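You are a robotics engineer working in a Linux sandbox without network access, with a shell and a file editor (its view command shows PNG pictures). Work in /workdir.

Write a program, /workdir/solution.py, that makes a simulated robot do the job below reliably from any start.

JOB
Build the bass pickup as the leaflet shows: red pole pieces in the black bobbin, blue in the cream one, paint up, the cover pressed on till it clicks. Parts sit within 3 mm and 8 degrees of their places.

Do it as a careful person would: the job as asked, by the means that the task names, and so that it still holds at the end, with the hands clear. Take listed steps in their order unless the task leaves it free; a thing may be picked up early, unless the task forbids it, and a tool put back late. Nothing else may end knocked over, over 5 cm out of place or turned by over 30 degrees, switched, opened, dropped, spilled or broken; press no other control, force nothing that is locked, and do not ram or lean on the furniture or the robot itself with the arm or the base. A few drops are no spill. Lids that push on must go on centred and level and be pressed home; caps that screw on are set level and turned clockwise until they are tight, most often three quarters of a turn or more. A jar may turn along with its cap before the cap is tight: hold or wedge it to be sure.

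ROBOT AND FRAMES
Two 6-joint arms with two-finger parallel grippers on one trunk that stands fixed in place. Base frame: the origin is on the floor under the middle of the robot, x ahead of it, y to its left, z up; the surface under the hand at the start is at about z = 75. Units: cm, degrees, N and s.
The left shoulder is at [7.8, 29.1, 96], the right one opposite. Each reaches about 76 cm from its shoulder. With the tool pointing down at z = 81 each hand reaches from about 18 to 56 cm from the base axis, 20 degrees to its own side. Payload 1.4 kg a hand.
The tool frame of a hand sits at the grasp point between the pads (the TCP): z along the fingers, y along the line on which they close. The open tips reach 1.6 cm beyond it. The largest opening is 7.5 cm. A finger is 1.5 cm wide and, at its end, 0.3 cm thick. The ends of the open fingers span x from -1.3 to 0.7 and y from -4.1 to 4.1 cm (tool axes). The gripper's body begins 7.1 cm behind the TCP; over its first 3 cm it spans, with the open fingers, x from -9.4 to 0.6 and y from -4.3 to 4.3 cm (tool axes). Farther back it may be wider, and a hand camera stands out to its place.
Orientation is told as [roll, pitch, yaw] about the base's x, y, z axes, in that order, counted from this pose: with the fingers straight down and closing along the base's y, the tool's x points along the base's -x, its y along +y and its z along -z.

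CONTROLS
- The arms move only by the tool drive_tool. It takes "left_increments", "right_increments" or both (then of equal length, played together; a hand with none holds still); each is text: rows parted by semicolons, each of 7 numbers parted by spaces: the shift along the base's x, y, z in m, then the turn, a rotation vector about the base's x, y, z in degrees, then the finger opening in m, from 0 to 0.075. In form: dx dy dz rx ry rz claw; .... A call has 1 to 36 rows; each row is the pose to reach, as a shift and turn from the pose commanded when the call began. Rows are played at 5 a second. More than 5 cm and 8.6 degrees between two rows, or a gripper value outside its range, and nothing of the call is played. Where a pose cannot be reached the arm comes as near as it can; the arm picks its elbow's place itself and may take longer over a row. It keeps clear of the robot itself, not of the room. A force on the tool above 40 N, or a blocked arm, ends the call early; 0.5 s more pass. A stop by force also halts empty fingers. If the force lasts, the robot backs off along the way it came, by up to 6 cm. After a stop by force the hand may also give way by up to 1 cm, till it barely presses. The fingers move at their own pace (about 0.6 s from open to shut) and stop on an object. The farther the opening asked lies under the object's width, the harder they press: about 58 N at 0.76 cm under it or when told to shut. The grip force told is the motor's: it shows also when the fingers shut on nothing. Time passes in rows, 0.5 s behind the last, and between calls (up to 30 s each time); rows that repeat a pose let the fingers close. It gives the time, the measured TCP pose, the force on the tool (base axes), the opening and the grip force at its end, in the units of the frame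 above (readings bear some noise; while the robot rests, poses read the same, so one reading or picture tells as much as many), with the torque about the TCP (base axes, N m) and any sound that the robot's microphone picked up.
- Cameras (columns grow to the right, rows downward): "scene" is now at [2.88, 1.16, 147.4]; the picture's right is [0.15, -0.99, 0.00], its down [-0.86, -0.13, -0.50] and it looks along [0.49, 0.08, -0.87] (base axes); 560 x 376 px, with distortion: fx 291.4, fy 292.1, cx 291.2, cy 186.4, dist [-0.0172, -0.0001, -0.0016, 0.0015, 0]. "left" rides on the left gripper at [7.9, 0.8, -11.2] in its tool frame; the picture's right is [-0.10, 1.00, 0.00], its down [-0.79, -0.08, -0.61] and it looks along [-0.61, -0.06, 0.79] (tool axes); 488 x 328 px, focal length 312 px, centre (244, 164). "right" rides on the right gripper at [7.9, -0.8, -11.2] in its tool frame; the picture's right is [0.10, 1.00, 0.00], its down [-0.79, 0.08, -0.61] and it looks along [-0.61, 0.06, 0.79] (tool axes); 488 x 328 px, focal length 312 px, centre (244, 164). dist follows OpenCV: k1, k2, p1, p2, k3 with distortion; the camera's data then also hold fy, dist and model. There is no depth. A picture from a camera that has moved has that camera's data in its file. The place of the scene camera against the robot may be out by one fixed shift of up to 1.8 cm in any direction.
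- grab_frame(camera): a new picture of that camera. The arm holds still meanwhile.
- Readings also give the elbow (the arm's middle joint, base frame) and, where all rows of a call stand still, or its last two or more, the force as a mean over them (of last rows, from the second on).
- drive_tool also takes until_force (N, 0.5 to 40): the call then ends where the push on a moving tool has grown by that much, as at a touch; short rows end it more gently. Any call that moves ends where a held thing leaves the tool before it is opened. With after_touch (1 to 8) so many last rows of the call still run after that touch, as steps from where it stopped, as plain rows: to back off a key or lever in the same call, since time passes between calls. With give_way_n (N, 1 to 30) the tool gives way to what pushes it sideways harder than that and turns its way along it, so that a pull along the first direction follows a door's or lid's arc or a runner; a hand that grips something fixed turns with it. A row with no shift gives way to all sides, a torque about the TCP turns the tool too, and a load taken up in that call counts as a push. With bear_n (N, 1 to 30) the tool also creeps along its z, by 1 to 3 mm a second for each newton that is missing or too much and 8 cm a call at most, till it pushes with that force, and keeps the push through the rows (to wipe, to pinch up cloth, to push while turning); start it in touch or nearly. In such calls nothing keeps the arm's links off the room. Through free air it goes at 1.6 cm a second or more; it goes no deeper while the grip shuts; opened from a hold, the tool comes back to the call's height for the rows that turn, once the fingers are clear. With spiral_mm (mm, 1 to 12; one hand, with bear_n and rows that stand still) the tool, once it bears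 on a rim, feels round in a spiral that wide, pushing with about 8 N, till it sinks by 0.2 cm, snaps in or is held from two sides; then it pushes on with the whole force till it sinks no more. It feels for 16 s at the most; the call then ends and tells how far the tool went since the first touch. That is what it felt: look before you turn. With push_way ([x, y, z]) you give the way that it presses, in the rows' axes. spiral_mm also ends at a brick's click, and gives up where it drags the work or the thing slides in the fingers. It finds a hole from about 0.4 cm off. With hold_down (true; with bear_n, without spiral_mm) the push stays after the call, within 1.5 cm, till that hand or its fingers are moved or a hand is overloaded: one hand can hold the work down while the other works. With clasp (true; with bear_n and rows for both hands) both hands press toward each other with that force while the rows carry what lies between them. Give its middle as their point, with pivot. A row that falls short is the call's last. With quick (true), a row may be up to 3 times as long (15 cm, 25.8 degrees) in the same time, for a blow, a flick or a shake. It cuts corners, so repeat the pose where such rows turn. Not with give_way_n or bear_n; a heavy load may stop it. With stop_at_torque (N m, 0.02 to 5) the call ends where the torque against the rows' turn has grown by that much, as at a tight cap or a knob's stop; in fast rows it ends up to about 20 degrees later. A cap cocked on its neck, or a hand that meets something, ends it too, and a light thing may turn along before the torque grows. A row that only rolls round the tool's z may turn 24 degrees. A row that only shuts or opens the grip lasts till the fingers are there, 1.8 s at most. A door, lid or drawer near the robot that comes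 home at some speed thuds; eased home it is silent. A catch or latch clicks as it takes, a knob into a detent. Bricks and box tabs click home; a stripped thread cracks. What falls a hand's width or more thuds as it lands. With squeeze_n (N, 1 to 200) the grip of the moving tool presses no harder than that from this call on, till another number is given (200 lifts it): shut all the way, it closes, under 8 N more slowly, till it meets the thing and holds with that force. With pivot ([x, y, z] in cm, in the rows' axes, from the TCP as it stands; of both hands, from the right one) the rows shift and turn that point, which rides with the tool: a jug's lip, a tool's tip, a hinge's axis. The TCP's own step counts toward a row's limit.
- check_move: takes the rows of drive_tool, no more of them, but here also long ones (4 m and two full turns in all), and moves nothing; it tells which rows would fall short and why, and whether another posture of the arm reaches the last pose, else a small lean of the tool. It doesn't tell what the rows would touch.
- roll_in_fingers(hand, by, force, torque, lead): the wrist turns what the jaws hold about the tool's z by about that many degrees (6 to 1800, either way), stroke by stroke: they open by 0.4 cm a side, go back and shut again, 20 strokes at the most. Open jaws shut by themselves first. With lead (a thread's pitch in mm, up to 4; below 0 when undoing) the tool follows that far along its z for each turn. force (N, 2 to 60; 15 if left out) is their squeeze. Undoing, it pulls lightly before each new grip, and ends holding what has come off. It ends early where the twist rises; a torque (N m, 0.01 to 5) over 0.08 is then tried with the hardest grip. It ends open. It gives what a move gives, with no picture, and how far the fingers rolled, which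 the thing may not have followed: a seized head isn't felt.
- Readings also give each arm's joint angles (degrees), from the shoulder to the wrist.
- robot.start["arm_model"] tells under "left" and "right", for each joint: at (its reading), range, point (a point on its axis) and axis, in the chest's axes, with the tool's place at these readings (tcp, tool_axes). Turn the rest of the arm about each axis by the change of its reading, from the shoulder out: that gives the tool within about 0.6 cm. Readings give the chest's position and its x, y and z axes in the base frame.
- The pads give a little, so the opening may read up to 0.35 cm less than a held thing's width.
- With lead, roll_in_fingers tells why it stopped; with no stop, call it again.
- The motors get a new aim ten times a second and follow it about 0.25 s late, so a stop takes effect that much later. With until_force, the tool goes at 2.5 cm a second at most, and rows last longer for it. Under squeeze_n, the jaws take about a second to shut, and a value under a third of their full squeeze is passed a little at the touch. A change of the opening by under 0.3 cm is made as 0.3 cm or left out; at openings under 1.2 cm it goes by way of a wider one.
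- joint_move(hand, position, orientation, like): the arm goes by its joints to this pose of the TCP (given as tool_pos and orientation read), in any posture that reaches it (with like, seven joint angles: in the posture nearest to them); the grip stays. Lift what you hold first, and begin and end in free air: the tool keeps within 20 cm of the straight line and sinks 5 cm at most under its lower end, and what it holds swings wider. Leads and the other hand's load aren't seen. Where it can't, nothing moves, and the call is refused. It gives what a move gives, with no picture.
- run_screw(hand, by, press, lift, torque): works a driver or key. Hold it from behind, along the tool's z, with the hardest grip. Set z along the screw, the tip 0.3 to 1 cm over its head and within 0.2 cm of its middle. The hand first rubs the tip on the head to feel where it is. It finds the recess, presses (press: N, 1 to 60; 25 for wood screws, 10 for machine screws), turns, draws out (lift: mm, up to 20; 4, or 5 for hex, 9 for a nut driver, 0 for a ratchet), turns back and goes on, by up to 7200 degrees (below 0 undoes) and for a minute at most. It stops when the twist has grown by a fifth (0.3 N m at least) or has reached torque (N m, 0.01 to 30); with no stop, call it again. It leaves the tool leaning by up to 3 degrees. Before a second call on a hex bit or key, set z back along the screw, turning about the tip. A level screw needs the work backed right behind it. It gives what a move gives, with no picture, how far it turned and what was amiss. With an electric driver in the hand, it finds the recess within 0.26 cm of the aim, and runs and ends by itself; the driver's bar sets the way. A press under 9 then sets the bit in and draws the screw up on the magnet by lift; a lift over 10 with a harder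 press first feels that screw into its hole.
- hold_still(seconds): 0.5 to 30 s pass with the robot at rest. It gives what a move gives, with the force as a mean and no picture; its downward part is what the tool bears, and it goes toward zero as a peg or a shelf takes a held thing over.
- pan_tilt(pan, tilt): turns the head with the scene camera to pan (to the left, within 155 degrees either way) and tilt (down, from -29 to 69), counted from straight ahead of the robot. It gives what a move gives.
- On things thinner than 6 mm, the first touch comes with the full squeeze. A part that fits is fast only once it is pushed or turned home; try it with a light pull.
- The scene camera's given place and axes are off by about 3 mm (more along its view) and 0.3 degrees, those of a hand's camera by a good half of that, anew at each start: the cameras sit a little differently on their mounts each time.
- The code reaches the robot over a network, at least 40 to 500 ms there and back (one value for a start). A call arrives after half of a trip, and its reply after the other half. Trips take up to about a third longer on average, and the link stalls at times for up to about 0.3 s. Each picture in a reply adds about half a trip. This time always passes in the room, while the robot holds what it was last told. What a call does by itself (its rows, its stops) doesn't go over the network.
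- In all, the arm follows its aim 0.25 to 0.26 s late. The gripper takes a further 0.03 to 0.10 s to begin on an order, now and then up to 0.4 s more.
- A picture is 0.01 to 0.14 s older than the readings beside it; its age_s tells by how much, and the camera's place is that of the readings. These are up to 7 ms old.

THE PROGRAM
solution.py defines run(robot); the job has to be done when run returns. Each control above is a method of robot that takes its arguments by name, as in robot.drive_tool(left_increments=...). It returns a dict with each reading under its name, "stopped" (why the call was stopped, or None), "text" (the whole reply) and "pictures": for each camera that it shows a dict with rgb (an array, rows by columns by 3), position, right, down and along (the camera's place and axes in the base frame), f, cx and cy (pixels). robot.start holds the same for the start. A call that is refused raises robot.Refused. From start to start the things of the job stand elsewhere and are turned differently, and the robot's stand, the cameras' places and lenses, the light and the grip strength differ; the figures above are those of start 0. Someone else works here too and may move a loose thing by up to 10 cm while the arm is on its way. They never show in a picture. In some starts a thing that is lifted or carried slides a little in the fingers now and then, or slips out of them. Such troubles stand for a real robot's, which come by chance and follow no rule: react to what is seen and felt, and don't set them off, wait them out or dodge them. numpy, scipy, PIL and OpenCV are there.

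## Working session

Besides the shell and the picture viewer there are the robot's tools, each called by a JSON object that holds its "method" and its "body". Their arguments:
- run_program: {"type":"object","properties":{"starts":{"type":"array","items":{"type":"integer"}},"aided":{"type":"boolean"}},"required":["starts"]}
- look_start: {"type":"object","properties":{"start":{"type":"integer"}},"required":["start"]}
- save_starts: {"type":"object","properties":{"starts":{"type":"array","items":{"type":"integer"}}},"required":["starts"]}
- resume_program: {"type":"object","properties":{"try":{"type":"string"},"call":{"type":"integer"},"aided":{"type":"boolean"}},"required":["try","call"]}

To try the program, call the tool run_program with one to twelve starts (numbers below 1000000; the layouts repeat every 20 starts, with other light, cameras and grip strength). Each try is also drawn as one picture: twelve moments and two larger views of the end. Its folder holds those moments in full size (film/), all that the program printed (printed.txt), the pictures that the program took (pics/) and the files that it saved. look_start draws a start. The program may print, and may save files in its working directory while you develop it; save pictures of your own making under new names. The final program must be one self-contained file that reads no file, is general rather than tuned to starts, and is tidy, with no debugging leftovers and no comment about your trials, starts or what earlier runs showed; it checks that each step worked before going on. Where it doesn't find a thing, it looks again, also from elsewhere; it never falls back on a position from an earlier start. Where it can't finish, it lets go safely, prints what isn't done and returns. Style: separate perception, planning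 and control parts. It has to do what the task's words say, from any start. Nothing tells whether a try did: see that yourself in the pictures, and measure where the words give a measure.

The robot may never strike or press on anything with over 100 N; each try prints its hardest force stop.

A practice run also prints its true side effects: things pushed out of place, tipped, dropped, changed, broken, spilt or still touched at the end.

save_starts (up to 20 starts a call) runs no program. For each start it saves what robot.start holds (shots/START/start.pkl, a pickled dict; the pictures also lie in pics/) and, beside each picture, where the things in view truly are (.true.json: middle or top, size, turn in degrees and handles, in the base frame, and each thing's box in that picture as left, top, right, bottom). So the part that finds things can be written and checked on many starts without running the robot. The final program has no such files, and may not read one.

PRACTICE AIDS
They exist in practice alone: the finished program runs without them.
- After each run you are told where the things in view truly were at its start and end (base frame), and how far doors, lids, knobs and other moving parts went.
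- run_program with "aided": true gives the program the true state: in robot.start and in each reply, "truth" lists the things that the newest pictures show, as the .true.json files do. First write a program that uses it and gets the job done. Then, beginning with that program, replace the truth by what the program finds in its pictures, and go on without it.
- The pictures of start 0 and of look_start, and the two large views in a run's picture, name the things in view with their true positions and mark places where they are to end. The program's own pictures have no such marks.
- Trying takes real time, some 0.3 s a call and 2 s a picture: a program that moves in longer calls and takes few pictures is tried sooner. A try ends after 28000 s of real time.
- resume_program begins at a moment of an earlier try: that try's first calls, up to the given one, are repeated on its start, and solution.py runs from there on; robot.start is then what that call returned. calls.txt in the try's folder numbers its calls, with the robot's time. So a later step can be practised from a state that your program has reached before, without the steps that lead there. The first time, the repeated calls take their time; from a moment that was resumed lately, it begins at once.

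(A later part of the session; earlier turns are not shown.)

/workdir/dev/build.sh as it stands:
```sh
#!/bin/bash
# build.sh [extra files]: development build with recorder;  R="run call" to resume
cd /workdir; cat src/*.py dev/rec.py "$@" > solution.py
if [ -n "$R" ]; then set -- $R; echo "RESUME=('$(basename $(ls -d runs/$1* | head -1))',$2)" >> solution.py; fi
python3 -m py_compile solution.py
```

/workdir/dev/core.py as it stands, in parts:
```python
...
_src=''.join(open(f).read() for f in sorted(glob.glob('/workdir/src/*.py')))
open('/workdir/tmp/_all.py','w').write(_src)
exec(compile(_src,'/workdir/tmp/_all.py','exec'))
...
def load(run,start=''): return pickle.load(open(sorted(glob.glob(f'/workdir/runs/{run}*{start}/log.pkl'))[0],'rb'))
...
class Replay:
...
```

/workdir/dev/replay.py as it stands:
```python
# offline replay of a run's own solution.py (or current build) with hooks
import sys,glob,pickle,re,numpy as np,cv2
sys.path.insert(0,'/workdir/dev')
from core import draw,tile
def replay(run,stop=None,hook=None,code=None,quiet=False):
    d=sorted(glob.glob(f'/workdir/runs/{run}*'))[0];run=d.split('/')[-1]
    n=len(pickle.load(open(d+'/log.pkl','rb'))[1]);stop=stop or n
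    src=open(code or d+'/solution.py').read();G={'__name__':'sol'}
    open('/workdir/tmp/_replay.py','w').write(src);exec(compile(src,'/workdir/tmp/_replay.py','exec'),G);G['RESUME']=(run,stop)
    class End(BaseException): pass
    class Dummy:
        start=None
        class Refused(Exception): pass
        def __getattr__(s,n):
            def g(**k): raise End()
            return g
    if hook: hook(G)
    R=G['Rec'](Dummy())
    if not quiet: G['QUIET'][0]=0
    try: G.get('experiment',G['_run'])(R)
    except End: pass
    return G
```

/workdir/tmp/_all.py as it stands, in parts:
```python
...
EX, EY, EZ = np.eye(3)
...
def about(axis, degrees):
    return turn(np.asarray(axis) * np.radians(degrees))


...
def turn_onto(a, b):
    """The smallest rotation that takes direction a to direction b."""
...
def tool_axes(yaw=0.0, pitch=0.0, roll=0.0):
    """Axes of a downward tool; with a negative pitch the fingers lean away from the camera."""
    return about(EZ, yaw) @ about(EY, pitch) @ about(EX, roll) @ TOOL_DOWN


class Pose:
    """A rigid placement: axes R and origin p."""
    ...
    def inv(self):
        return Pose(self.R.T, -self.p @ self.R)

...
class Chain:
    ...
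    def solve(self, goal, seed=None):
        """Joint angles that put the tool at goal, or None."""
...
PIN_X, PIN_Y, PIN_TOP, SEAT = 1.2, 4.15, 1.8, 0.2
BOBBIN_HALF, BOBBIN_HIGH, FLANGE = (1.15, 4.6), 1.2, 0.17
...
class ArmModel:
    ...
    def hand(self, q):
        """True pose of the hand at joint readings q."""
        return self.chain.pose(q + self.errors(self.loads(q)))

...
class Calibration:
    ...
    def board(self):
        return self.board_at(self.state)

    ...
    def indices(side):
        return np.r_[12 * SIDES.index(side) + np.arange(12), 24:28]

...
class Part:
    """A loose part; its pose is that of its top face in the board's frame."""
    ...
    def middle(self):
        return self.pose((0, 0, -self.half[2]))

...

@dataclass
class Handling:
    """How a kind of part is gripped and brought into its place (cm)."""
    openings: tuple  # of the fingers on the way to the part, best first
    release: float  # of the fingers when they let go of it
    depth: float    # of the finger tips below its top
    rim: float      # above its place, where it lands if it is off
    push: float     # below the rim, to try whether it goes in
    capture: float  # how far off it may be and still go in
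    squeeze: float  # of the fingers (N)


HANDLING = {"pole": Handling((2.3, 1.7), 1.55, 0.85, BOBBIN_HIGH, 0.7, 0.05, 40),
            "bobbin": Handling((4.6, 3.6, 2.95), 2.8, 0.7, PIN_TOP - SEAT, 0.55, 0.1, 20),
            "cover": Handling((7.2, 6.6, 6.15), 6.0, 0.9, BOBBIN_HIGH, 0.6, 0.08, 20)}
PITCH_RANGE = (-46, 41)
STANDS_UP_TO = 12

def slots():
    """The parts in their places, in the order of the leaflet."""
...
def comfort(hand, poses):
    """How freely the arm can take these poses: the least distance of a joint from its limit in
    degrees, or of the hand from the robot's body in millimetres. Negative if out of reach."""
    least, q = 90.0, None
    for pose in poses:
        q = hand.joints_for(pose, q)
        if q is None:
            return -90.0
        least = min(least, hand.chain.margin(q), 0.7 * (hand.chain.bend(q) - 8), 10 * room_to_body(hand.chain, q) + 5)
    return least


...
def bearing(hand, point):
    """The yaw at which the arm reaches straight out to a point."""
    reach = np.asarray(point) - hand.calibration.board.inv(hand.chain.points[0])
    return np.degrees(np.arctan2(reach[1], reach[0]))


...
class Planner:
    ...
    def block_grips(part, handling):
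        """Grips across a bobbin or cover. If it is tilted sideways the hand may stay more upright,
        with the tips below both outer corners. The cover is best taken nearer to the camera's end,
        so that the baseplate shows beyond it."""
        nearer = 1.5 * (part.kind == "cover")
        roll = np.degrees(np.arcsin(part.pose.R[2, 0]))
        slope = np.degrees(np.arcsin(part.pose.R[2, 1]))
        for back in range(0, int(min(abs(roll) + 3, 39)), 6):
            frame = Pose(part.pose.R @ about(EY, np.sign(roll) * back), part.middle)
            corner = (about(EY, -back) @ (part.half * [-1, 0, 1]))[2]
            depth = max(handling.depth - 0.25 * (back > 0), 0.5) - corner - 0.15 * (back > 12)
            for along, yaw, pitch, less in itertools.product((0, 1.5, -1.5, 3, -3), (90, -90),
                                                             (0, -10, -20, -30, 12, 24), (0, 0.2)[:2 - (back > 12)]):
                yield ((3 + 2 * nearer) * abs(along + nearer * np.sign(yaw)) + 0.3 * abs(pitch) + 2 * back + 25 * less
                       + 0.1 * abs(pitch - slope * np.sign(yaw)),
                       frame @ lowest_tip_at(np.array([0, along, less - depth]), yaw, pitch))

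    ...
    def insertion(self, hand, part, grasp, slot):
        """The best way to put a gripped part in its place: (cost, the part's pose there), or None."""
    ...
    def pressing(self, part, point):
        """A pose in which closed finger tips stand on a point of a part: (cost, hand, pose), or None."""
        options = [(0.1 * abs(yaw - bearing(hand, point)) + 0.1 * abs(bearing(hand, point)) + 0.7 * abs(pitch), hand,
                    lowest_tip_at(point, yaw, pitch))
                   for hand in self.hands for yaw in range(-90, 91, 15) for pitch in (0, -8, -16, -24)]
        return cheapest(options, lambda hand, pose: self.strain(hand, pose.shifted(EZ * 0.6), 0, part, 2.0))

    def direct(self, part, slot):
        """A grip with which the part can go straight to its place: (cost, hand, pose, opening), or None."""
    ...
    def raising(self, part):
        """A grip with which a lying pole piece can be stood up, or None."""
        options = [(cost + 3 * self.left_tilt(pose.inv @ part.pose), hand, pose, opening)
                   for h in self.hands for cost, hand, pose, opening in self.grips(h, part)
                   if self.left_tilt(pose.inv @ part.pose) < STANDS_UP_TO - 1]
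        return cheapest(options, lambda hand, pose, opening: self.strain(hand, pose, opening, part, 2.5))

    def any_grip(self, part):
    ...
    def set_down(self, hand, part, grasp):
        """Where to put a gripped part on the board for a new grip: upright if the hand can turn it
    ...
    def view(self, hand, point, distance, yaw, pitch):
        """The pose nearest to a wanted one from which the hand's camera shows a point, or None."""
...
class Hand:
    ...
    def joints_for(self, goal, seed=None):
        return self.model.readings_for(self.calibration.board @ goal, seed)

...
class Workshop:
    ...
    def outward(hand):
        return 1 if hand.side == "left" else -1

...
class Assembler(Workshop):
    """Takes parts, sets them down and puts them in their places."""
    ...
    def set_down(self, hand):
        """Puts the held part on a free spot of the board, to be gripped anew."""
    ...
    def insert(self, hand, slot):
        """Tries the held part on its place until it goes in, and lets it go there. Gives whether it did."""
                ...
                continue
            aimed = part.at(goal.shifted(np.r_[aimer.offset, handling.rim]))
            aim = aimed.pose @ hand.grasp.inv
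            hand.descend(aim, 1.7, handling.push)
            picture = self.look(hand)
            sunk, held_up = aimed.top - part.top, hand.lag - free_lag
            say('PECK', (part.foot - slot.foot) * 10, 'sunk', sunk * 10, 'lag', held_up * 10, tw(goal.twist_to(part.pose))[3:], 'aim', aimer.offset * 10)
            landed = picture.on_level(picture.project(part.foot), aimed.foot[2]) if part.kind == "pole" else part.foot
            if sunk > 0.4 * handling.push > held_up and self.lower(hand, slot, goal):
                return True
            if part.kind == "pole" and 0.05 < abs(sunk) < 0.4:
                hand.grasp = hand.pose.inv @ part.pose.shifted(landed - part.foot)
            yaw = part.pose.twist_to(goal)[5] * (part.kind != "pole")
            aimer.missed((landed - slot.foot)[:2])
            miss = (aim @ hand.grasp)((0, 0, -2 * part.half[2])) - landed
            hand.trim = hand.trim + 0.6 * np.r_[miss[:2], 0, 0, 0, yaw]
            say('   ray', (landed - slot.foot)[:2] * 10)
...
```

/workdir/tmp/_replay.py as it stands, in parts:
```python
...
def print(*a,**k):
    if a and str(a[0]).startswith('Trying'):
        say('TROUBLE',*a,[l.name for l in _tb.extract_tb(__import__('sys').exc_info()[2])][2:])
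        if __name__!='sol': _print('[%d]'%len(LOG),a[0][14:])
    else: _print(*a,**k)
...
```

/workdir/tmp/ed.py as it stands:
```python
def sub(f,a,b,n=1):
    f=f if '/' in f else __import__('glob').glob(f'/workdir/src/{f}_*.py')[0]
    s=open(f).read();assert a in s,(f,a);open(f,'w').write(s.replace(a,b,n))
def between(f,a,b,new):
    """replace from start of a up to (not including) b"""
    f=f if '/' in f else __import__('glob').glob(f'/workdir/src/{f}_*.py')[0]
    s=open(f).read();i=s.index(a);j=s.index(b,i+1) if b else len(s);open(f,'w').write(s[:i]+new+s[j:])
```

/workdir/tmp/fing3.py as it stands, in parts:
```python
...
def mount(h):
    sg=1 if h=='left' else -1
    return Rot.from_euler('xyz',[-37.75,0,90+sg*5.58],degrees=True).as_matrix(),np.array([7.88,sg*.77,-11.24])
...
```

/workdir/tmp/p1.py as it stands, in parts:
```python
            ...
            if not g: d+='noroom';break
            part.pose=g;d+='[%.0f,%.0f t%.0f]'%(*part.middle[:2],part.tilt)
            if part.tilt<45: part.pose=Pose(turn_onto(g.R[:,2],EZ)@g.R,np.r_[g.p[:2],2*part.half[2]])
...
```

```bash
cd /workdir && cat > tmp/e1.py <<'E'
import sys; sys.path.insert(0,'/workdir/tmp')
from ed import *
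sub('g','''0.7 * (hand.chain.bend(q) - 8), 10 * room_to_body''','''hand.chain.bend(q) - 16, 10 * room_to_body''')
sub('g','''        """Grips across a bobbin or cover. If it is tilted sideways the hand may stay more upright,
        with the tips below both outer corners. The cover is best taken nearer to the camera's end,
        so that the baseplate shows beyond it."""''','''        """Grips across a bobbin or cover. The hand may lean a little against it, or stay more upright
        than a tilted one, with the tips below both outer corners. The cover is best taken nearer
        to the camera's end, so that the baseplate shows beyond it."""''')
sub('g','''        for back in range(0, int(min(abs(roll) + 3, 39)), 6):
            frame = Pose(part.pose.R @ about(EY, np.sign(roll) * back), part.middle)
''','''        for lean in np.sign(roll) * np.arange(0, min(abs(roll) + 3, 39), 6) if abs(roll) > 3 else (0, 4, -4):
            frame, back = Pose(part.pose.R @ about(EY, lean), part.middle), abs(lean)
''')
sub('g','0.25 * (back > 0)','0.25 * (back > 4)')
between('g','@dataclass','PITCH_RANGE','''@dataclass
class Handling:
    """How a kind of part is gripped and brought into its place (cm)."""
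    openings: tuple  # of the fingers on the way to the part, best first
    release: float   # of the fingers when they let go of it
    depth: float     # of the finger tips below its top
    rim: float       # above its place, where it lands if it is off
    push: float      # below the rim, to try whether it goes in
    entered: float   # below the rim, where it must have gone in
    capture: float   # how far off it may be and still go in
    squeeze: float   # of the fingers (N)


HANDLING = {"pole": Handling((2.3, 1.7), 1.55, 0.85, BOBBIN_HIGH, 0.7, 0.28, 0.05, 40),
            "bobbin": Handling((4.6, 3.6, 2.95), 2.8, 0.7, PIN_TOP - SEAT, 0.55, 0.15, 0.1, 20),
            "cover": Handling((7.2, 6.6, 6.15), 6.0, 0.9, BOBBIN_HIGH, 0.6, 0.15, 0.08, 20)}
''')
sub('j','if sunk > 0.4 * handling.push > held_up and self.lower','if sunk > handling.entered and held_up < 0.28 and self.lower')
E
python3 tmp/e1.py; dev/build.sh; cat > tmp/p2.py <<'E'
# offline planning with the real calibration after the survey: p2.py run
import sys,time,os; sys.path.insert(0,'/workdir/dev')
from replay import *
run=sys.argv[1];f=f'/workdir/tmp/state_{run}.pkl'
if not os.path.exists(f):
    K={}
    class Done(BaseException): pass
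    def hook(G):
        def fetch(s,*a):
            pickle.dump((s.calibration.state,s.calibration.covariance,{k:a.mount.p for k,a in s.calibration.arms.items()},[(p.kind,p.colour,p.pose.R,p.pose.p) for p in s.scene.parts]),open(f,'wb'));raise Done()
        G['Job'].fetch=fetch
    try: replay(run,None,hook,quiet=True)
    except Done: pass
from core import *
say=lambda *a:None
R=Replay(run);A=Assembler(R);c=A.calibration
c.state,c.covariance,M,P=pickle.load(open(f,'rb'))
for k,a in c.arms.items(): a.params=c.state[c.indices(k)[:12]];a.mount=Pose(a.mount.R,M[k])
A.scene.parts[:]=[Part(k,col,Pose(R_,p)) for k,col,R_,p in P]
bend=lambda h,pose:h.chain.bend(h.joints_for(pose))
def desc(plan):
    if not plan: return '-'
    c,h,pose=plan[:3];return '%s%.0f(y%.0f p%.0f r%.0f b%.0f)'%(h.side[0],c,np.degrees(np.arctan2(-pose.R[1,0],-pose.R[0,0])),np.degrees(np.arcsin(pose.R[2,0])),np.degrees(np.arcsin(pose.R[2,1])),bend(h,pose))
t0=time.time();o=[]
for s in slots():
    cand=[p for p in A.scene.parts if not p.fitted and str(p)==str(s)]
    if not cand: o.append('none');continue
    part=min(cand,key=lambda p:(p.tilt>3,np.linalg.norm(p.middle)));d=''
    for it in range(3):
        plan=A.planner.direct(part,s)
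        if plan:
            g=plan[2].inv@part.pose;i=A.planner.insertion(plan[1],part,g,s);d+=desc(plan)+'i%.0f'%bend(plan[1],i[1]@g.inv);break
        plan=(A.planner.raising(part) if part.kind=='pole' else None) or A.planner.any_grip(part);d+=desc(plan)+'>'
        if not plan: break
        g=A.planner.set_down(plan[1],part,plan[2].inv@part.pose)
        if not g: d+='noroom';break
        part.pose=g;d+='[%.0f,%.0f t%.0f]'%(*part.middle[:2],part.tilt)
        if part.tilt<45: part.pose=Pose(turn_onto(g.R[:,2],EZ)@g.R,np.r_[g.p[:2],2*part.half[2]])
    o.append(d);part.pose=s.pose;part.fitted=True
print(run,'%.0fs'%(time.time()-t0),' '.join(o),'PRESS',[desc(A.planner.pressing(part,part.pose.p+[0,y,.2])) for y in (0,3,-3)])
for pt,dist,sides in ((1.5*EZ,19,((-45,-14),(0,-14),(45,-14))),):
    h=min(A.hands,key=lambda h:np.linalg.norm(c.board(pt)-h.chain.points[0]));h.q=h.chain.solve(Pose(tool_axes(),(30,20*A.outward(h),95)))
    print('  views',[desc(v and (0,h,v)) for v in [A.planner.view(h,pt,dist,bearing(h,pt)+y,p) for y,p in sides]])
E
for r in 028_start16 027_start55 026_start1 028_start6; do python3 tmp/p2.py $r 2>&1 | grep -v '^\[' & 
[ $(jobs -r | wc -l) -ge 2 ] && wait -n; done; wait
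```

```text
Traceback (most recent call last):
  File "/workdir/tmp/p2.py", line 16, in <module>
    R=Replay(run);A=Assembler(R);c=A.calibration
  File "/workdir/dev/core.py", line 27, in __init__
    def __init__(s,run,start='',stop=None): s.start,s.LOG,s.NOTES=rload(run,start);s.i=0;s.stop=stop or len(s.LOG)
                                                                  ~~~~~^^^^^^^^^^^
  File "/workdir/dev/core.py", line 23, in rload
    st,LOG,NOTES=pickle.load(open(sorted(glob.glob(f'/workdir/runs/{run}*{start}/log.pkl'))[0],'rb'));return _unpack(st),LOG,NOTES
                                  ~~~~~~~~~~~~~~~~~~~~~~~~~~~~~~~~~~~~~~~~~~~~~~~~~~~~~~~~~^^^
IndexError: list index out of range
Traceback (most recent call last):
  File "/workdir/tmp/p2.py", line 16, in <module>
    R=Replay(run);A=Assembler(R);c=A.calibration
  File "/workdir/dev/core.py", line 27, in __init__
    def __init__(s,run,start='',stop=None): s.start,s.LOG,s.NOTES=rload(run,start);s.i=0;s.stop=stop or len(s.LOG)
                                                                  ~~~~~^^^^^^^^^^^
  File "/workdir/dev/core.py", line 23, in rload
    st,LOG,NOTES=pickle.load(open(sorted(glob.glob(f'/workdir/runs/{run}*{start}/log.pkl'))[0],'rb'));return _unpack(st),LOG,NOTES
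                                  ~~~~~~~~~~~~~~~~~~~~~~~~~~~~~~~~~~~~~~~~~~~~~~~~~~~~~~~~~^^^
IndexError: list index out of range
Traceback (most recent call last):
  File "/workdir/tmp/p2.py", line 16, in <module>
    R=Replay(run);A=Assembler(R);c=A.calibration
  File "/workdir/dev/core.py", line 27, in __init__
    def __init__(s,run,start='',stop=None): s.start,s.LOG,s.NOTES=rload(run,start);s.i=0;s.stop=stop or len(s.LOG)
                                                                  ~~~~~^^^^^^^^^^^
  File "/workdir/dev/core.py", line 23, in rload
    st,LOG,NOTES=pickle.load(open(sorted(glob.glob(f'/workdir/runs/{run}*{start}/log.pkl'))[0],'rb'));return _unpack(st),LOG,NOTES
                                  ~~~~~~~~~~~~~~~~~~~~~~~~~~~~~~~~~~~~~~~~~~~~~~~~~~~~~~~~~^^^
IndexError: list index out of range
Traceback (most recent call last):
  File "/workdir/tmp/p2.py", line 16, in <module>
    R=Replay(run);A=Assembler(R);c=A.calibration
  File "/workdir/dev/core.py", line 27, in __init__
    def __init__(s,run,start='',stop=None): s.start,s.LOG,s.NOTES=rload(run,start);s.i=0;s.stop=stop or len(s.LOG)
                                                                  ~~~~~^^^^^^^^^^^
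  File "/workdir/dev/core.py", line 23, in rload
    st,LOG,NOTES=pickle.load(open(sorted(glob.glob(f'/workdir/runs/{run}*{start}/log.pkl'))[0],'rb'));return _unpack(st),LOG,NOTES
                                  ~~~~~~~~~~~~~~~~~~~~~~~~~~~~~~~~~~~~~~~~~~~~~~~~~~~~~~~~~^^^
IndexError: list index out of range
```

```bash
cd /workdir && sed -i 's/^R=Replay(run)/run=sys.argv[1];R=Replay(run)/' tmp/p2.py; for r in 028_start16 027_start55 026_start1 028_start6; do python3 tmp/p2.py $r 2>&1 | grep -v '^\[' & 
[ $(jobs -r | wc -l) -ge 2 ] && wait -n; done; wait
```

```text
028_start16 21s l28(y-92 p-30 r4 b40)i50 l15(y-24 p-30 r0 b80)i53 l12(y-27 p-28 r0 b96)i54 l10(y-13 p-28 r0 b112)i59 l9(y-1 p-28 r0 b106)i63 l8(y6 p-20 r0 b86)i47 r14(y38 p-28 r0 b113)i60 r14(y2 p-28 r0 b53)i65 r9(y13 p-20 r0 b101)i51 r9(y11 p-20 r0 b57)i56 r15(y90 p-30 r-0 b60)i54 PRESS ['l19(y-30 p-16 r0 b37)', 'l14(y-30 p-16 r0 b46)', 'r15(y30 p-16 r0 b44)']
  views ['l0(y-75 p-22 r0 b43)', 'l0(y-30 p-22 r0 b53)', 'l0(y15 p-22 r0 b42)']
026_start1 35s l20(y80 p-22 r3 b81)i47 l18(y-90 p-30 r-0 b65)i51 l15(y-27 p-35 r0 b44)i62 l11(y-20 p-28 r0 b114)i53 l10(y-10 p-28 r0 b79)i58 l10(y-4 p-28 r0 b90)i61 r11(y32 p-20 r0 b101)i54 r8(y-3 p-20 r0 b105)i56 r43(y-2 p-43 r0 b111)>[-7,0 t6]r13(y38 p-20 r0 b79)i61 r23(y-2 p-28 r0 b40)>[-7,-2 t90]r35(y125 p38 r0 b51)>[-7,-2 t6]r10(y35 p-10 r0 b68)i46 r10(y90 p-20 r-0 b55)i50 PRESS ['r15(y30 p-16 r0 b47)', 'l18(y-30 p-16 r0 b39)', 'r14(y30 p-16 r0 b55)']
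  views ['r0(y-12 p-14 r0 b35)', 'r0(y33 p-14 r0 b40)', 'r0(y78 p-14 r0 b35)']
028_start6 5s l2(y8 p0 r0 b76)i46 l4(y-9 p0 r-0 b88)i55 l7(y-26 p-10 r0 b58)i51 l8(y-25 p-10 r0 b118)i56 l3(y-4 p0 r0 b45)i46 l3(y-6 p0 r0 b105)i51 r10(y29 p-20 r0 b121)i53 r9(y16 p-20 r0 b122)i59 r8(y9 p-20 r0 b123)i64 r29(y-90 p38 r0 b70)>[7,-8 t6]r12(y29 p-20 r0 b51)i67 r11(y90 p-20 r-0 b68)i55 PRESS ['l7(y-30 p0 r0 b40)', 'l4(y-30 p0 r0 b50)', 'l10(y-45 p-8 r0 b50)']
  views ['l0(y-82 p-14 r0 b65)', 'l0(y-37 p-14 r0 b67)', 'l0(y8 p-14 r0 b64)']
027_start55 87s l20(y20 p-30 r0 b54)i44 l17(y-25 p-30 r-0 b101)i52 l12(y-22 p-28 r0 b59)i48 l11(y-17 p-28 r0 b61)i53 l10(y-11 p-28 r0 b75)i59 l10(y-4 p-28 r0 b100)i62 r10(y27 p-20 r0 b109)i50 r31(y-0 p-37 r0 b37)>[-7,0 t90]l43(y-68 p-43 r0 b98)>[-7,0 t6]r13(y37 p-20 r0 b77)i53 r41(y-1 p-43 r0 b139)>[-7,-5 t6]r12(y32 p-20 r0 b86)i58 r28(y-91 p38 r0 b80)>[1,-18 t6]r9(y13 p-20 r0 b78)i62 r9(y31 p-25 r7 b80)i46 PRESS ['r16(y30 p-16 r0 b43)', 'l17(y-30 p-16 r0 b40)', 'r14(y30 p-16 r0 b51)']
  views ['r0(y-12 p-14 r0 b27)', 'r0(y33 p-14 r0 b33)', 'r0(y78 p-14 r0 b29)']
```

{"method": "run_program", "body": {"starts": [56,75,41,22,23,28]}}

```text
start 56: the program ran to its end; ended at 2282 s after 1044 calls; force stops 0; side effects: none; picture: runs/029_start56/film.png
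truly, at the start (base frame, cm): wound bobbin middle [55.4, 19.5, 76.6], turned -90.0 degrees; pole piece middle [43.9, 28.8, 77.0], turned 44.0 degrees; pole piece middle [47.1, 34.0, 76.1], turned 56.0 degrees; pole piece middle [40.5, 21.0, 77.0], turned 172.0 degrees; pole piece middle [42.6, 9.9, 77.0], turned 28.0 degrees; wound bobbin middle [52.7, 28.6, 76.6], turned 156.0 degrees; pole piece middle [44.9, -21.5, 77.0], turned -92.0 degrees; pole piece middle [57.6, -20.6, 77.0], turned -54.0 degrees; pole piece middle [37.4, -7.0, 76.1], turned 63.0 degrees; pole piece middle [60.4, -14.2, 76.1], turned -179.0 degrees; pickup cover middle [53.2, -13.5, 77.0], turned -90.0 degrees
truly, at the end (base frame, cm): wound bobbin middle [50.7, 2.8, 76.8], turned -90.0 degrees; pole piece middle [50.7, 0.0, 77.3], turned 12.0 degrees; pole piece middle [50.7, 1.9, 77.3], turned 21.0 degrees; pole piece middle [50.7, 3.8, 77.3], turned 157.0 degrees; wound bobbin middle [48.4, 3.8, 76.8], turned 90.0 degrees; pole piece middle [42.3, 0.3, 77.1], turned -139.0 degrees; pole piece middle [43.3, 6.8, 76.5], turned -21.0 degrees; pole piece middle [50.4, 15.6, 77.1], turned 51.0 degrees; pole piece middle [60.4, -14.2, 76.1], turned -179.0 degrees; pickup cover middle [53.4, -13.7, 77.0], turned -90.0 degrees
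truly, parts that move: adding machine plus key slides from 0 (shut) to 3 (open) mm: -0 at the start, -0 to -0 on the way, -0 at the end
[213] a part has left its place.
Not done: blue pole not fitted, blue pole not fitted, blue pole not fitted, blue pole not fitted, black cover not fitted, cover not latched.

start 75: the program ran to its end; ended at 1025 s after 443 calls; force stops 0; side effects: none; picture: runs/029_start75/film.png
truly, at the start (base frame, cm): wound bobbin middle [61.5, 22.0, 76.7], turned -160.0 degrees; pole piece middle [54.8, 20.3, 77.0], turned -27.0 degrees; pole piece middle [48.1, 27.1, 76.1], turned 110.0 degrees; pole piece middle [56.9, 13.6, 77.0], turned -124.0 degrees; pole piece middle [56.1, 9.7, 77.0], turned 117.0 degrees; wound bobbin middle [47.5, 21.9, 76.6], turned 155.0 degrees; pole piece middle [60.8, -4.1, 75.5], turned -90.0 degrees; pole piece middle [42.6, -29.2, 75.5], turned 179.0 degrees; pole piece middle [37.4, -13.7, 76.1], turned 132.0 degrees; pole piece middle [37.5, -19.9, 75.5], turned 90.0 degrees; pickup cover middle [51.1, -29.8, 76.8], turned 34.0 degrees; pickup baseplate middle [49.2, -2.0, 76.9], turned -90.0 degrees; pickup work board middle [49.2, -2.0, 75.9], turned -90.0 degrees; pickup leaflet middle [70.0, -11.0, 88.1], turned -90.0 degrees
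truly, at the end (base frame, cm): wound bobbin middle [50.4, -2.0, 76.8], turned 90.0 degrees; wound bobbin middle [48.0, -1.9, 76.8], turned 90.0 degrees; pole piece middle [48.0, -4.8, 77.3], turned -96.0 degrees; pole piece middle [48.0, -2.9, 77.3], turned 59.0 degrees; pickup cover middle [49.2, -2.0, 77.3], turned 90.0 degrees
truly, parts that move: adding machine plus key slides from 0 (shut) to 3 (open) mm: -0 at the start, -0 to -0 on the way, -0 at the end; adding machine clear key slides from 0 (shut) to 3 (open) mm: -0 at the start, -0 to -0 on the way, -0 at the end
[264] the blue pole isn't in the fingers as it should be.
The pickup is built.

start 41: the program ran to its end; ended at 952 s after 459 calls; force stops 0; side effects: none; picture: runs/029_start41/film.png
truly, at the start (base frame, cm): wound bobbin middle [44.4, 26.4, 76.3], turned -98.0 degrees; pole piece middle [51.2, 26.3, 76.1], turned -39.0 degrees; pole piece middle [53.8, 21.5, 77.0], turned 98.0 degrees; pole piece middle [40.3, 17.2, 77.0], turned 171.0 degrees; pole piece middle [59.1, 2.5, 77.0], turned 28.0 degrees; wound bobbin middle [50.0, 14.5, 76.6], turned -90.0 degrees; pole piece middle [38.8, -9.5, 77.0], turned -16.0 degrees; pole piece middle [37.6, -3.8, 75.5], turned 87.0 degrees; pole piece middle [43.5, -31.9, 76.1], turned 131.0 degrees; pole piece middle [60.8, -11.5, 75.5], turned 88.0 degrees; pickup cover middle [53.2, -18.5, 77.0], turned -90.0 degrees
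truly, at the end (base frame, cm): wound bobbin middle [50.4, -2.0, 76.8], turned 90.0 degrees; pole piece middle [50.4, -4.9, 77.3], turned -72.0 degrees; pole piece middle [50.4, -3.0, 77.3], turned 72.0 degrees; pole piece middle [50.4, -1.1, 77.3], turned 158.0 degrees; pole piece middle [50.4, 0.8, 77.3], turned -7.0 degrees; wound bobbin middle [48.1, -2.0, 76.8], turned -90.0 degrees; pole piece middle [48.1, -1.1, 77.3], turned 0.0 degrees; pole piece middle [48.0, 0.8, 77.3], turned 169.0 degrees; pole piece middle [48.1, -2.9, 77.3], turned 134.0 degrees; pickup cover middle [49.2, -2.0, 77.3], turned -90.0 degrees
truly, parts that move: adding machine plus key slides from 0 (shut) to 3 (open) mm: -0 at the start, -0 to -0 on the way, -0 at the end; adding machine seven key slides from 0 (shut) to 3 (open) mm: -0 at the start, -0 to -0 on the way, -0 at the end
The pickup is built.

start 22: the program ran to its end; ended at 1144 s after 553 calls; force stops 0; side effects: none; picture: runs/029_start22/film.png
truly, at the start (base frame, cm): wound bobbin middle [51.0, 26.4, 76.3], turned -109.0 degrees; pole piece middle [33.9, 35.4, 76.1], turned -56.0 degrees; pole piece middle [29.9, 28.2, 77.0], turned 33.0 degrees; pole piece middle [27.8, 30.6, 76.1], turned 81.0 degrees; pole piece middle [46.0, 13.1, 77.0], turned -21.0 degrees; wound bobbin middle [39.7, 33.0, 76.6], turned -101.0 degrees; pole piece middle [49.3, -15.6, 77.0], turned 41.0 degrees; pole piece middle [36.6, -16.2, 77.0], turned 101.0 degrees; pole piece middle [27.6, -11.4, 75.5], turned 82.0 degrees; pole piece middle [33.8, -20.9, 76.1], turned 81.0 degrees; pickup cover middle [43.2, -8.5, 77.0], turned -90.0 degrees; pickup baseplate middle [39.2, 8.0, 76.9], turned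 -90.0 degrees; pickup work board middle [39.2, 8.0, 75.9], turned -90.0 degrees; paper roll middle [57.5, 25.5, 77.8], turned 180.0 degrees; staple strip middle [58.0, 34.0, 75.5], turned -90.0 degrees; pickup leaflet middle [60.4, -1.3, 88.1], turned -91.0 degrees
truly, at the end (base frame, cm): wound bobbin middle [46.3, 10.4, 76.6], turned 64.0 degrees; pole piece middle [40.1, 6.1, 76.7], turned 133.0 degrees; pole piece middle [39.8, 4.2, 77.1], turned -32.0 degrees; pole piece middle [39.8, 8.5, 76.7], turned -15.0 degrees; pole piece middle [40.3, 10.7, 77.3], turned -37.0 degrees; wound bobbin middle [37.9, 7.9, 76.8], turned 90.0 degrees; pole piece middle [49.3, -15.6, 77.0], turned 41.0 degrees; pole piece middle [36.6, -16.2, 77.0], turned 101.0 degrees; pole piece middle [27.6, -11.4, 75.5], turned 82.0 degrees; pole piece middle [33.8, -20.9, 76.1], turned 81.0 degrees; pickup cover middle [43.2, -8.5, 77.0], turned -90.0 degrees; wad of receipts middle [43.0, -72.0, 75.4], turned -76.0 degrees; tax form middle [33.5, -77.0, 75.6], its own corners [[17.1, -71.0, 73.5], [23.6, -91.6, 75.1], [50.1, -83.0, 75.8], [43.4, -62.4, 75.8]], 100% lying open; staple strip middle [58.0, 34.0, 75.5], turned -90.0 degrees
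truly, parts that move: adding machine total key slides from 0 (shut) to 3 (open) mm: -0 at the start, -0 to -0 on the way, -0 at the end; adding machine zero key slides from 0 (shut) to 3 (open) mm: -0 at the start, -0 to -0 on the way, -0 at the end; adding machine one key slides from 0 (shut) to 3 (open) mm: -0 at the start, -0 to -0 on the way, -0 at the end
[182] a part has left its place.
[288] the red pole can't be gripped.
[376] the red pole can't be gripped.
[376] the red pole can't be gripped.
[376] the red pole can't be gripped.
[464] the red pole can't be gripped.
[464] the red pole can't be gripped.
[464] the red pole can't be gripped.
[552] the red pole can't be gripped.
Not done: black bobbin not fitted, red pole not fitted, red pole not fitted, red pole not fitted, blue pole not fitted, blue pole not fitted, blue pole not fitted, blue pole not fitted, black cover not fitted, cover not latched.

start 23: the program ran to its end; ended at 866 s after 423 calls; force stops 0; side effects: none; picture: runs/029_start23/film.png
truly, at the start (base frame, cm): wound bobbin middle [48.7, 33.7, 76.6], turned -19.0 degrees; pole piece middle [35.7, 30.0, 77.0], turned 113.0 degrees; pole piece middle [49.8, 28.0, 77.0], turned -144.0 degrees; pole piece middle [36.9, 34.9, 76.1], turned -121.0 degrees; pole piece middle [55.8, 19.9, 75.5], turned 94.0 degrees; wound bobbin middle [45.0, 24.5, 76.6], turned -90.0 degrees; pole piece middle [34.3, 8.6, 77.0], turned 162.0 degrees; pole piece middle [38.3, -22.7, 76.1], turned -14.0 degrees; pole piece middle [32.4, -21.2, 76.1], turned -100.0 degrees; pole piece middle [48.3, -20.1, 76.1], turned -175.0 degrees; pickup cover middle [48.2, -8.5, 77.0], turned -90.0 degrees; pickup baseplate middle [44.2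, 8.0, 76.9], turned -90.0 degrees; pickup work board middle [44.2, 8.0, 75.9], turned -90.0 degrees; pickup leaflet middle [64.5, -2.0, 88.1], turned -89.0 degrees; paper roll middle [62.5, 25.5, 77.8], turned 180.0 degrees
truly, at the end (base frame, cm): wound bobbin middle [45.4, 8.0, 76.8], turned -90.0 degrees; pole piece middle [45.4, 5.2, 77.3], turned 79.0 degrees; pole piece middle [45.4, 7.1, 77.3], turned 111.0 degrees; pole piece middle [45.4, 9.0, 77.3], turned 157.0 degrees; pole piece middle [45.3, 10.9, 77.3], turned -19.0 degrees; wound bobbin middle [43.0, 8.0, 76.8], turned 90.0 degrees; pole piece middle [43.0, 10.9, 77.3], turned 126.0 degrees; pole piece middle [43.0, 9.0, 77.3], turned 19.0 degrees; pole piece middle [43.0, 5.1, 77.3], turned -60.0 degrees; pole piece middle [43.0, 7.1, 77.3], turned -129.0 degrees; pickup cover middle [44.2, 8.0, 77.3], turned -91.0 degrees
[53] the left hand was stopped: stopped in row 6 (left hand): the held thing left the tool; the commanded pose is now the measured one.
The pickup is built.

start 28: the program ran to its end; ended at 705 s after 376 calls; force stops 0; side effects: none; picture: runs/029_start28/film.png
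truly, at the start (base frame, cm): wound bobbin middle [38.0, 24.8, 75.6], turned 136.0 degrees; pole piece middle [35.8, 9.1, 77.0], turned -45.0 degrees; pole piece middle [36.5, 14.5, 77.0], turned 158.0 degrees; pole piece middle [51.2, 18.0, 77.0], turned -87.0 degrees; pole piece middle [32.5, -1.8, 76.1], turned 125.0 degrees; wound bobbin middle [46.1, 13.4, 76.6], turned 59.0 degrees; pole piece middle [38.4, -18.1, 77.0], turned -90.0 degrees; pole piece middle [40.0, -30.5, 77.0], turned 65.0 degrees; pole piece middle [55.8, -25.0, 75.5], turned 91.0 degrees; pole piece middle [36.7, -32.1, 77.0], turned 115.0 degrees; pickup cover middle [48.2, -23.5, 77.0], turned -90.0 degrees; pickup baseplate middle [44.2, -7.0, 76.9], turned -90.0 degrees; pickup work board middle [44.2, -7.0, 75.9], turned -90.0 degrees; pickup leaflet middle [65.0, -16.0, 88.1], turned -90.0 degrees; label cassette middle [67.0, 42.0, 77.4], turned -90.0 degrees
truly, at the end (base frame, cm): wound bobbin middle [45.4, -7.0, 76.8], turned 90.0 degrees; pole piece middle [45.4, -4.2, 77.3], turned -80.0 degrees; pole piece middle [45.4, -6.1, 77.3], turned 143.0 degrees; pole piece middle [45.4, -8.0, 77.3], turned 137.0 degrees; wound bobbin middle [43.0, -7.1, 76.8], turned -90.0 degrees; pole piece middle [43.0, -8.0, 77.3], turned -34.0 degrees; pole piece middle [43.0, -6.1, 77.3], turned -148.0 degrees; pickup cover middle [44.2, -7.0, 77.3], turned -90.0 degrees
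The pickup is built.
```

```bash
cd /workdir && awk -F'[][]' '$2>=41 && $2<=300' runs/029_start56/say.txt | grep -v "found\|track\| ray\|trial\|pick error" | cut -c1-150 | head -120
```

```text
[41] PLAN black bobbin [ 6.27 16.57  0.6 ] left 28.32 yaw -92 pitch -30 roll 4 4.6
[49] grasp SLID [-1.2  0.3 -1.5  3.1  0.3 -1.7] 144 186 0 60 78 [-1.2  0.3 -1.5  3.1  0.3 -1.7] 2.3
[58] PECK [-0.62 -1.53  9.71] sunk 6.24 lag -0.89 [ 0.   0.2 -0. ] aim [0. 0.]
[60] lowered 0.1 [ 0.2 -1.6  2.3 -0.2  0.1 -0.2] 3.28 []
[63] in place black bobbin [ 0.1 -0.2 -0.  -0.3  0.1 -0. ] 187 228 0
[63] PLAN cream bobbin [ 3.56 25.69  0.6 ] left 15.19 yaw -24 pitch -30 roll 0 4.6
[72] grasp  [-0.7 -0.2 -0.5 -0.1 -0.3 -0.3] 174 187 0 106 109 [ 0.1 -0.1 -1.8 -0.5  0.  -0.1] 2.26
[77] grasp  [1.9 0.2 0.3 0.1 0.1 0.3] 172 187 0 100 107 [ 1.9  0.1  0.4 -0.   0.2  0.4] 2.25
[81] PECK [-0.38 -0.92 17.49] sunk -1.64 lag 5.92 [-0.1  0.2  0.2] aim [0. 0.]
[83] PECK [ 0.11  0.9  10.15] sunk 5.71 lag -0.24 [0.2 0.1 0. ] aim [0.02 0.27]
[85] lowered 0.7 [0.3 1.  7.8 0.2 0.1 0. ] 2.06 []
[88] in place cream bobbin [ 0.2  0.2  0.5 -0.4  0.   0. ] 184 222 0
[88] PLAN red pole [-5.28 25.9   1.05] left 8.6 yaw -1 pitch -28 roll 0 2.3
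[95] grasp  [-1.2 -0.  -0.2  0.  -0.  -0. ] 27 28 0.6 33 35 [-1.6 -0.1  0.5  0.  -1.1 -0.1] 0.81
[104] PECK [-0.39  1.24 11.3 ] sunk 0.7 lag 4.96 [-0.1  0.  -0.2] aim [0. 0.]
[106] PECK [0.33 0.13 5.83] sunk 6.14 lag 0.73 [-0.2  0.3 -0.1] aim [-0.08 -0.01]
[108] lowered 0.3 [ 0.3  0.3  3.1 -0.2  0.2 -0.1] 2.46 []
[111] in place red pole [-0.  -0.  -0.1 -0.1  0.1  0. ] 26 32 0.79
[111] PLAN red pole [-2.08 31.14  0.05] left 9.24 yaw 6 pitch -28 roll 0 2.3
[118] grasp  [-1.  -0.  -0.1  0.  -0.  -0. ] 27 27 0.58 34 34 [-1.4 -0.2  0.5  0.1 -0.3 -0.1] 0.81
[127] PECK [ 0.07 -0.56 10.41] sunk 1.57 lag 4.05 [-0.   0.2  0. ] aim [0. 0.]
[129] PECK [-1.02 -0.67 11.69] sunk 0.3 lag 5.42 [-0.2  0.1 -0.1] aim [-0.08 -0.01]
[131] PECK [-0.11  0.17  6.62] sunk 5.35 lag 1.28 [ 0.2  0.3 -0.3] aim [-0.03  0.08]
[131] lowered 0.6 [ 0.   0.1  6.6  0.2  0.3 -0.3] 2.87 []
[134] in place red pole [-0.1 -0.1 -0.4 -0.2  0.1  0. ] 28 33 0.74
[134] PLAN red pole [-8.71 18.03  1.05] left 10.39 yaw -13 pitch -28 roll 0 2.3
[150] PECK [ 1.2  -0.24  6.03] sunk 5.94 lag 1.44 [-0.3 -0.2  0.1] aim [0. 0.]
[152] lowered 0.2 [ 1.1 -0.2  1.5 -0.3 -0.2  0.1] 2.56 []
[155] in place red pole [ 0.1  0.1 -0.5  0.3 -0.  -0. ] 24 33 0.76
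[155] PLAN red pole [-6.55  6.89  1.05] left 11.19 yaw -27 pitch -20 roll 0 2.3
[162] grasp  [-1.5 -0.  -0.2  0.  -0.  -0. ] 24 24 0.53 28 32 [-1.1 -0.2 -0.8  0.1 -2.1 -0.1] 0.83
[171] PECK [-0.07  0.13  9.86] sunk 2.13 lag 3.93 [ 0.1 -0.2 -0.3] aim [0. 0.]
[173] PECK [0.15 0.81 4.25] sunk 7.74 lag -0.56 [ 0.2 -0.1 -0.2] aim [-0.08 -0.01]
[173] lowered 0.6 [ 0.1  0.8  4.3  0.2 -0.1 -0.2] 1.74 []
[176] in place red pole [ 0.1  0.4 -0.5  0.7 -0.  -0. ] 29 33 0.77
[176] PLAN blue pole [  8.47 -23.63   1.05] right 10.0 yaw 11 pitch -28 roll 0 2.3
[180] LOOK 11 20 [-3.1 -0.1 -2.1 -0.3  0.9  0.2]
[184] LOOK 15 25 [-0.5  0.4  0.  -0.6  0.   0.5]
[186] grasp SLID [ 2.3  0.5  1.9 -0.4  0.4  0.8] 41 44 0.7 6 46 [ 2.3  0.5  1.9 -0.4  0.4  0.8] 0.81
[188] LOOK 15 25 [-0.7 -0.3 -0.6  0.1  0.2 -0.1]
[195] PECK [0.66 0.54 6.96] sunk 5.02 lag 1.24 [ 0.  -0.2  0.1] aim [0. 0.]
[197] lowered 0.1 [ 0.6  1.1  5.8  0.3 -0.4  0.2] 6.77 []
[199] grasp  [-0.1 -0.1 -0.   0.   0.  -0. ] 20 44 0.57 22 22 [ 1.4 -0.2 -2.5  0.1  2.1 -0.3] 0.81
[199] PECK [16.57 11.99 17.74] sunk -6.02 lag 11.35 [ 2.1 -3.4 -0. ] aim [-0.08 -0.01]
[201] grasp  [-0.2  0.  -0.1 -0.  -0.   0. ] 21 44 0.58 23 25 [ 0.7  0.  -1.7 -0.   2.1  0. ] 0.81
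[201] PECK [-15.28  -7.83   8.5 ] sunk 3.44 lag 2.04 [0.3 0.7 0.5] aim [-0.08 -0.01]
[203] grasp  [ 0.2 -0.   0.   0.   0.  -0. ] 17 44 0.55 18 23 [ 1.8  0.1 -2.8 -0.   4.4  0. ] 0.81
[203] lowered 0.1 [-14.4  -6.8  -1.5   0.4   0.8   0.7] 2.22 []
[206] in place blue pole [ 0.  0.  4.  0. -0. -0.] 7 31 -0.37
[209] LOOK 202 299 [ 0.2 -4.9 -1.3 -0.1 -0.1  0.1]
[213] in place cream bobbin [ 0.5  0.1 -0.1 -0.6 -0.2 -1.2] 118 128 0
[213] in place cream bobbin [-0.2 -0.3  0.5  0.6  0.5 -0.7] 94 180 0
[213] in place cream bobbin [-0.1 -0.1  0.1  1.5 -0.8 -0.1] 81 184 0
[213] in place black bobbin [ 0.1 -0.1  7.9  0.8 -0.2  0.3] 69 124 0
[213] in place black bobbin [ 0.1  0.  -0.   0.1  0.6  0.1] 89 125 0
[213] in place black bobbin [-0.1  0.2  0.4  0.4  0.7  0.3] 98 120 0
[213] in place red pole [-0.   0.  -0.7  0.  -0.  -0. ] 13 33 0.01
[213] in place red pole [ 0.1  0.2  0.2  0.4 -0.  -0. ] 26 33 0.81
[213] in place red pole [-0.2  0.6  0.7  1.2  0.2  0. ] 32 33 0.75
[213] in place red pole [-0.2 -0.  -2.1 -0.   0.1  0. ] 11 33 0.37
[213] in place red pole [-0.1 -0.1  0.5 -0.1  0.1  0. ] 30 33 0.7
[213] in place red pole [-0.   0.2  0.8  0.3  0.  -0. ] 30 33 0.74
[213] in place red pole [-0.1 -0.   0.7 -0.   0.  -0. ] 9 33 0.43
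[213] in place red pole [-0.1 -0.1  0.6 -0.2  0.1  0. ] 28 33 0.74
[213] in place red pole [-0.   0.   0.5  0.1  0.  -0. ] 31 33 0.77
[213] in place red pole [ 0.   0.  -0.3  0.  -0.  -0. ] 8 33 0.38
[213] in place red pole [0.  0.1 0.1 0.  0.  0. ] 26 33 0.77
[213] in place red pole [-0.1  0.3  1.1  0.3  0.1  0. ] 27 33 0.76
[213] in place blue pole [ 0.6  0.2 -8.4  0.2 -0.3 -0. ] 18 33 -0.3
[213] in place blue pole [ 0.2  0.3  1.1  0.6 -0.1  0. ] 17 33 -0.47
[213] in place blue pole [ 0.1 -0.1  0.6 -0.2 -0.  -0. ] 9 33 -0.47
[213] TROUBLE Trying again: a part has left its place. ['fetch', 'fit', 'audit']
[225] LOOK 192 293 [-0.4 -6.5 -0.7 -0.6 -0.2 -0.6]
[231] LOOK 290 483 [ 0.7 -5.3 -1.5 -0.4 -0.1 -0.3]
[244] LOOK 262 426 [-0.9 -5.8  0.7 -0.8  0.1 -0.2]
[255] LOOK 202 306 [ 0.1 -4.9 -1.4 -0.1  0.   0.1]
[259] in place cream bobbin [ 0.5  0.1 -0.  -0.6 -0.2 -1.3] 126 132 0
[259] in place cream bobbin [-0.1 -0.1  0.3  0.8  0.4 -0.5] 99 196 0
[259] in place cream bobbin [-0.1 -0.2  0.1  1.5 -0.6 -0.2] 90 199 0
[259] in place black bobbin [ 0.3 -0.   7.7  0.   0.1  0.2] 70 112 0
[259] in place black bobbin [ 0.1  0.1 -0.1  0.2  0.6  0.1] 95 126 0
[259] in place black bobbin [-0.1  0.3  0.3  0.3  0.8  0.3] 91 123 0
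[259] in place red pole [ 0.   0.  -0.3  0.  -0.   0. ] 7 33 0.02
[259] in place red pole [ 0.1  0.3  0.1  0.7 -0.1 -0. ] 28 33 0.78
[259] in place red pole [-0.2  0.4  0.4  0.8  0.1  0. ] 25 33 0.76
[259] in place red pole [-0.1 -0.   0.6 -0.   0.  -0. ] 11 33 0.4
[259] in place red pole [-0.1 -0.1  0.4 -0.2  0.1  0. ] 25 33 0.72
[259] in place red pole [-0.   0.3  0.8  0.4  0.  -0. ] 33 33 0.74
[259] in place red pole [-0.2 -0.1  7.2 -0.3  0.3  0. ] 14 33 0.44
[259] in place red pole [-0.1 -0.1  0.4 -0.2  0.1  0. ] 28 33 0.75
[259] in place red pole [-0.   0.   0.4 -0.2  0.   0. ] 30 33 0.78
[259] in place red pole [ 0.   0.  -4.8  0.1 -0.  -0. ] 5 33 0.31
[259] in place red pole [ 0.   0.1 -0.1  0.2 -0.  -0. ] 25 33 0.76
[259] in place red pole [-0.1  0.4  1.1  0.7  0.1 -0. ] 33 33 0.75
[259] PLAN blue pole [ -4.28 -24.53   1.05] right 11.52 yaw 13 pitch -28 roll 0 2.3
[269] grasp  [-0.8  0.1 -0.2 -0.  -0.   0. ] 30 32 0.53 34 34 [-0.   0.1 -1.3 -0.1 -1.6  0.1] 0.82
[278] PECK [ 0.4   1.68 12.55] sunk -0.59 lag 5.76 [ 0.  -0.5  0.4] aim [0. 0.]
[280] PECK [ 0.03  0.03 12.06] sunk -0.08 lag 5.36 [-0.  -0.3  0.3] aim [-0.08 -0.01]
[282] PECK [-0.11 -0.16 12.14] sunk -0.16 lag 5.52 [-0.2 -0.2  0.4] aim [-0.12  0.03]
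[284] PECK [-0.09 -1.84 12.1 ] sunk -0.13 lag 5.34 [-0.4 -0.2  0.4] aim [-0.27  0.14]
[286] PECK [-1.03  0.97 12.18] sunk -0.2 lag 5.56 [-0.1 -0.1  0.3] aim [-0.27  0.14]
[288] PECK [-0.6  -0.22 12.16] sunk -0.17 lag 5.58 [-0.1 -0.1  0.2] aim [-0.21 -0.09]
[290] PECK [ 0.93  0.29 12.18] sunk -0.19 lag 5.77 [-0.  -0.1  0.3] aim [0.7  0.08]
[292] PECK [-0.76  0.12 12.15] sunk -0.16 lag 5.61 [-0.  -0.   0.4] aim [-0.03  0.15]
[294] PECK [ 0.14 -0.4  12.17] sunk -0.2 lag 5.52 [-0.2 -0.3  0.3] aim [ 0.7 -0.2]
[296] PECK [-0.15  0.53 12.26] sunk -0.28 lag 5.64 [-0.1 -0.1  0.4] aim [0.05 0.92]
[298] PECK [-1.27 -0.63 12.16] sunk -0.18 lag 5.31 [-0.1 -0.1  0.4] aim [-1.24 -0.46]
[300] PECK [ 1.21 -0.17 12.24] sunk -0.27 lag 5.58 [-0.2 -0.3  0.5] aim [ 1.28 -0.57]
```

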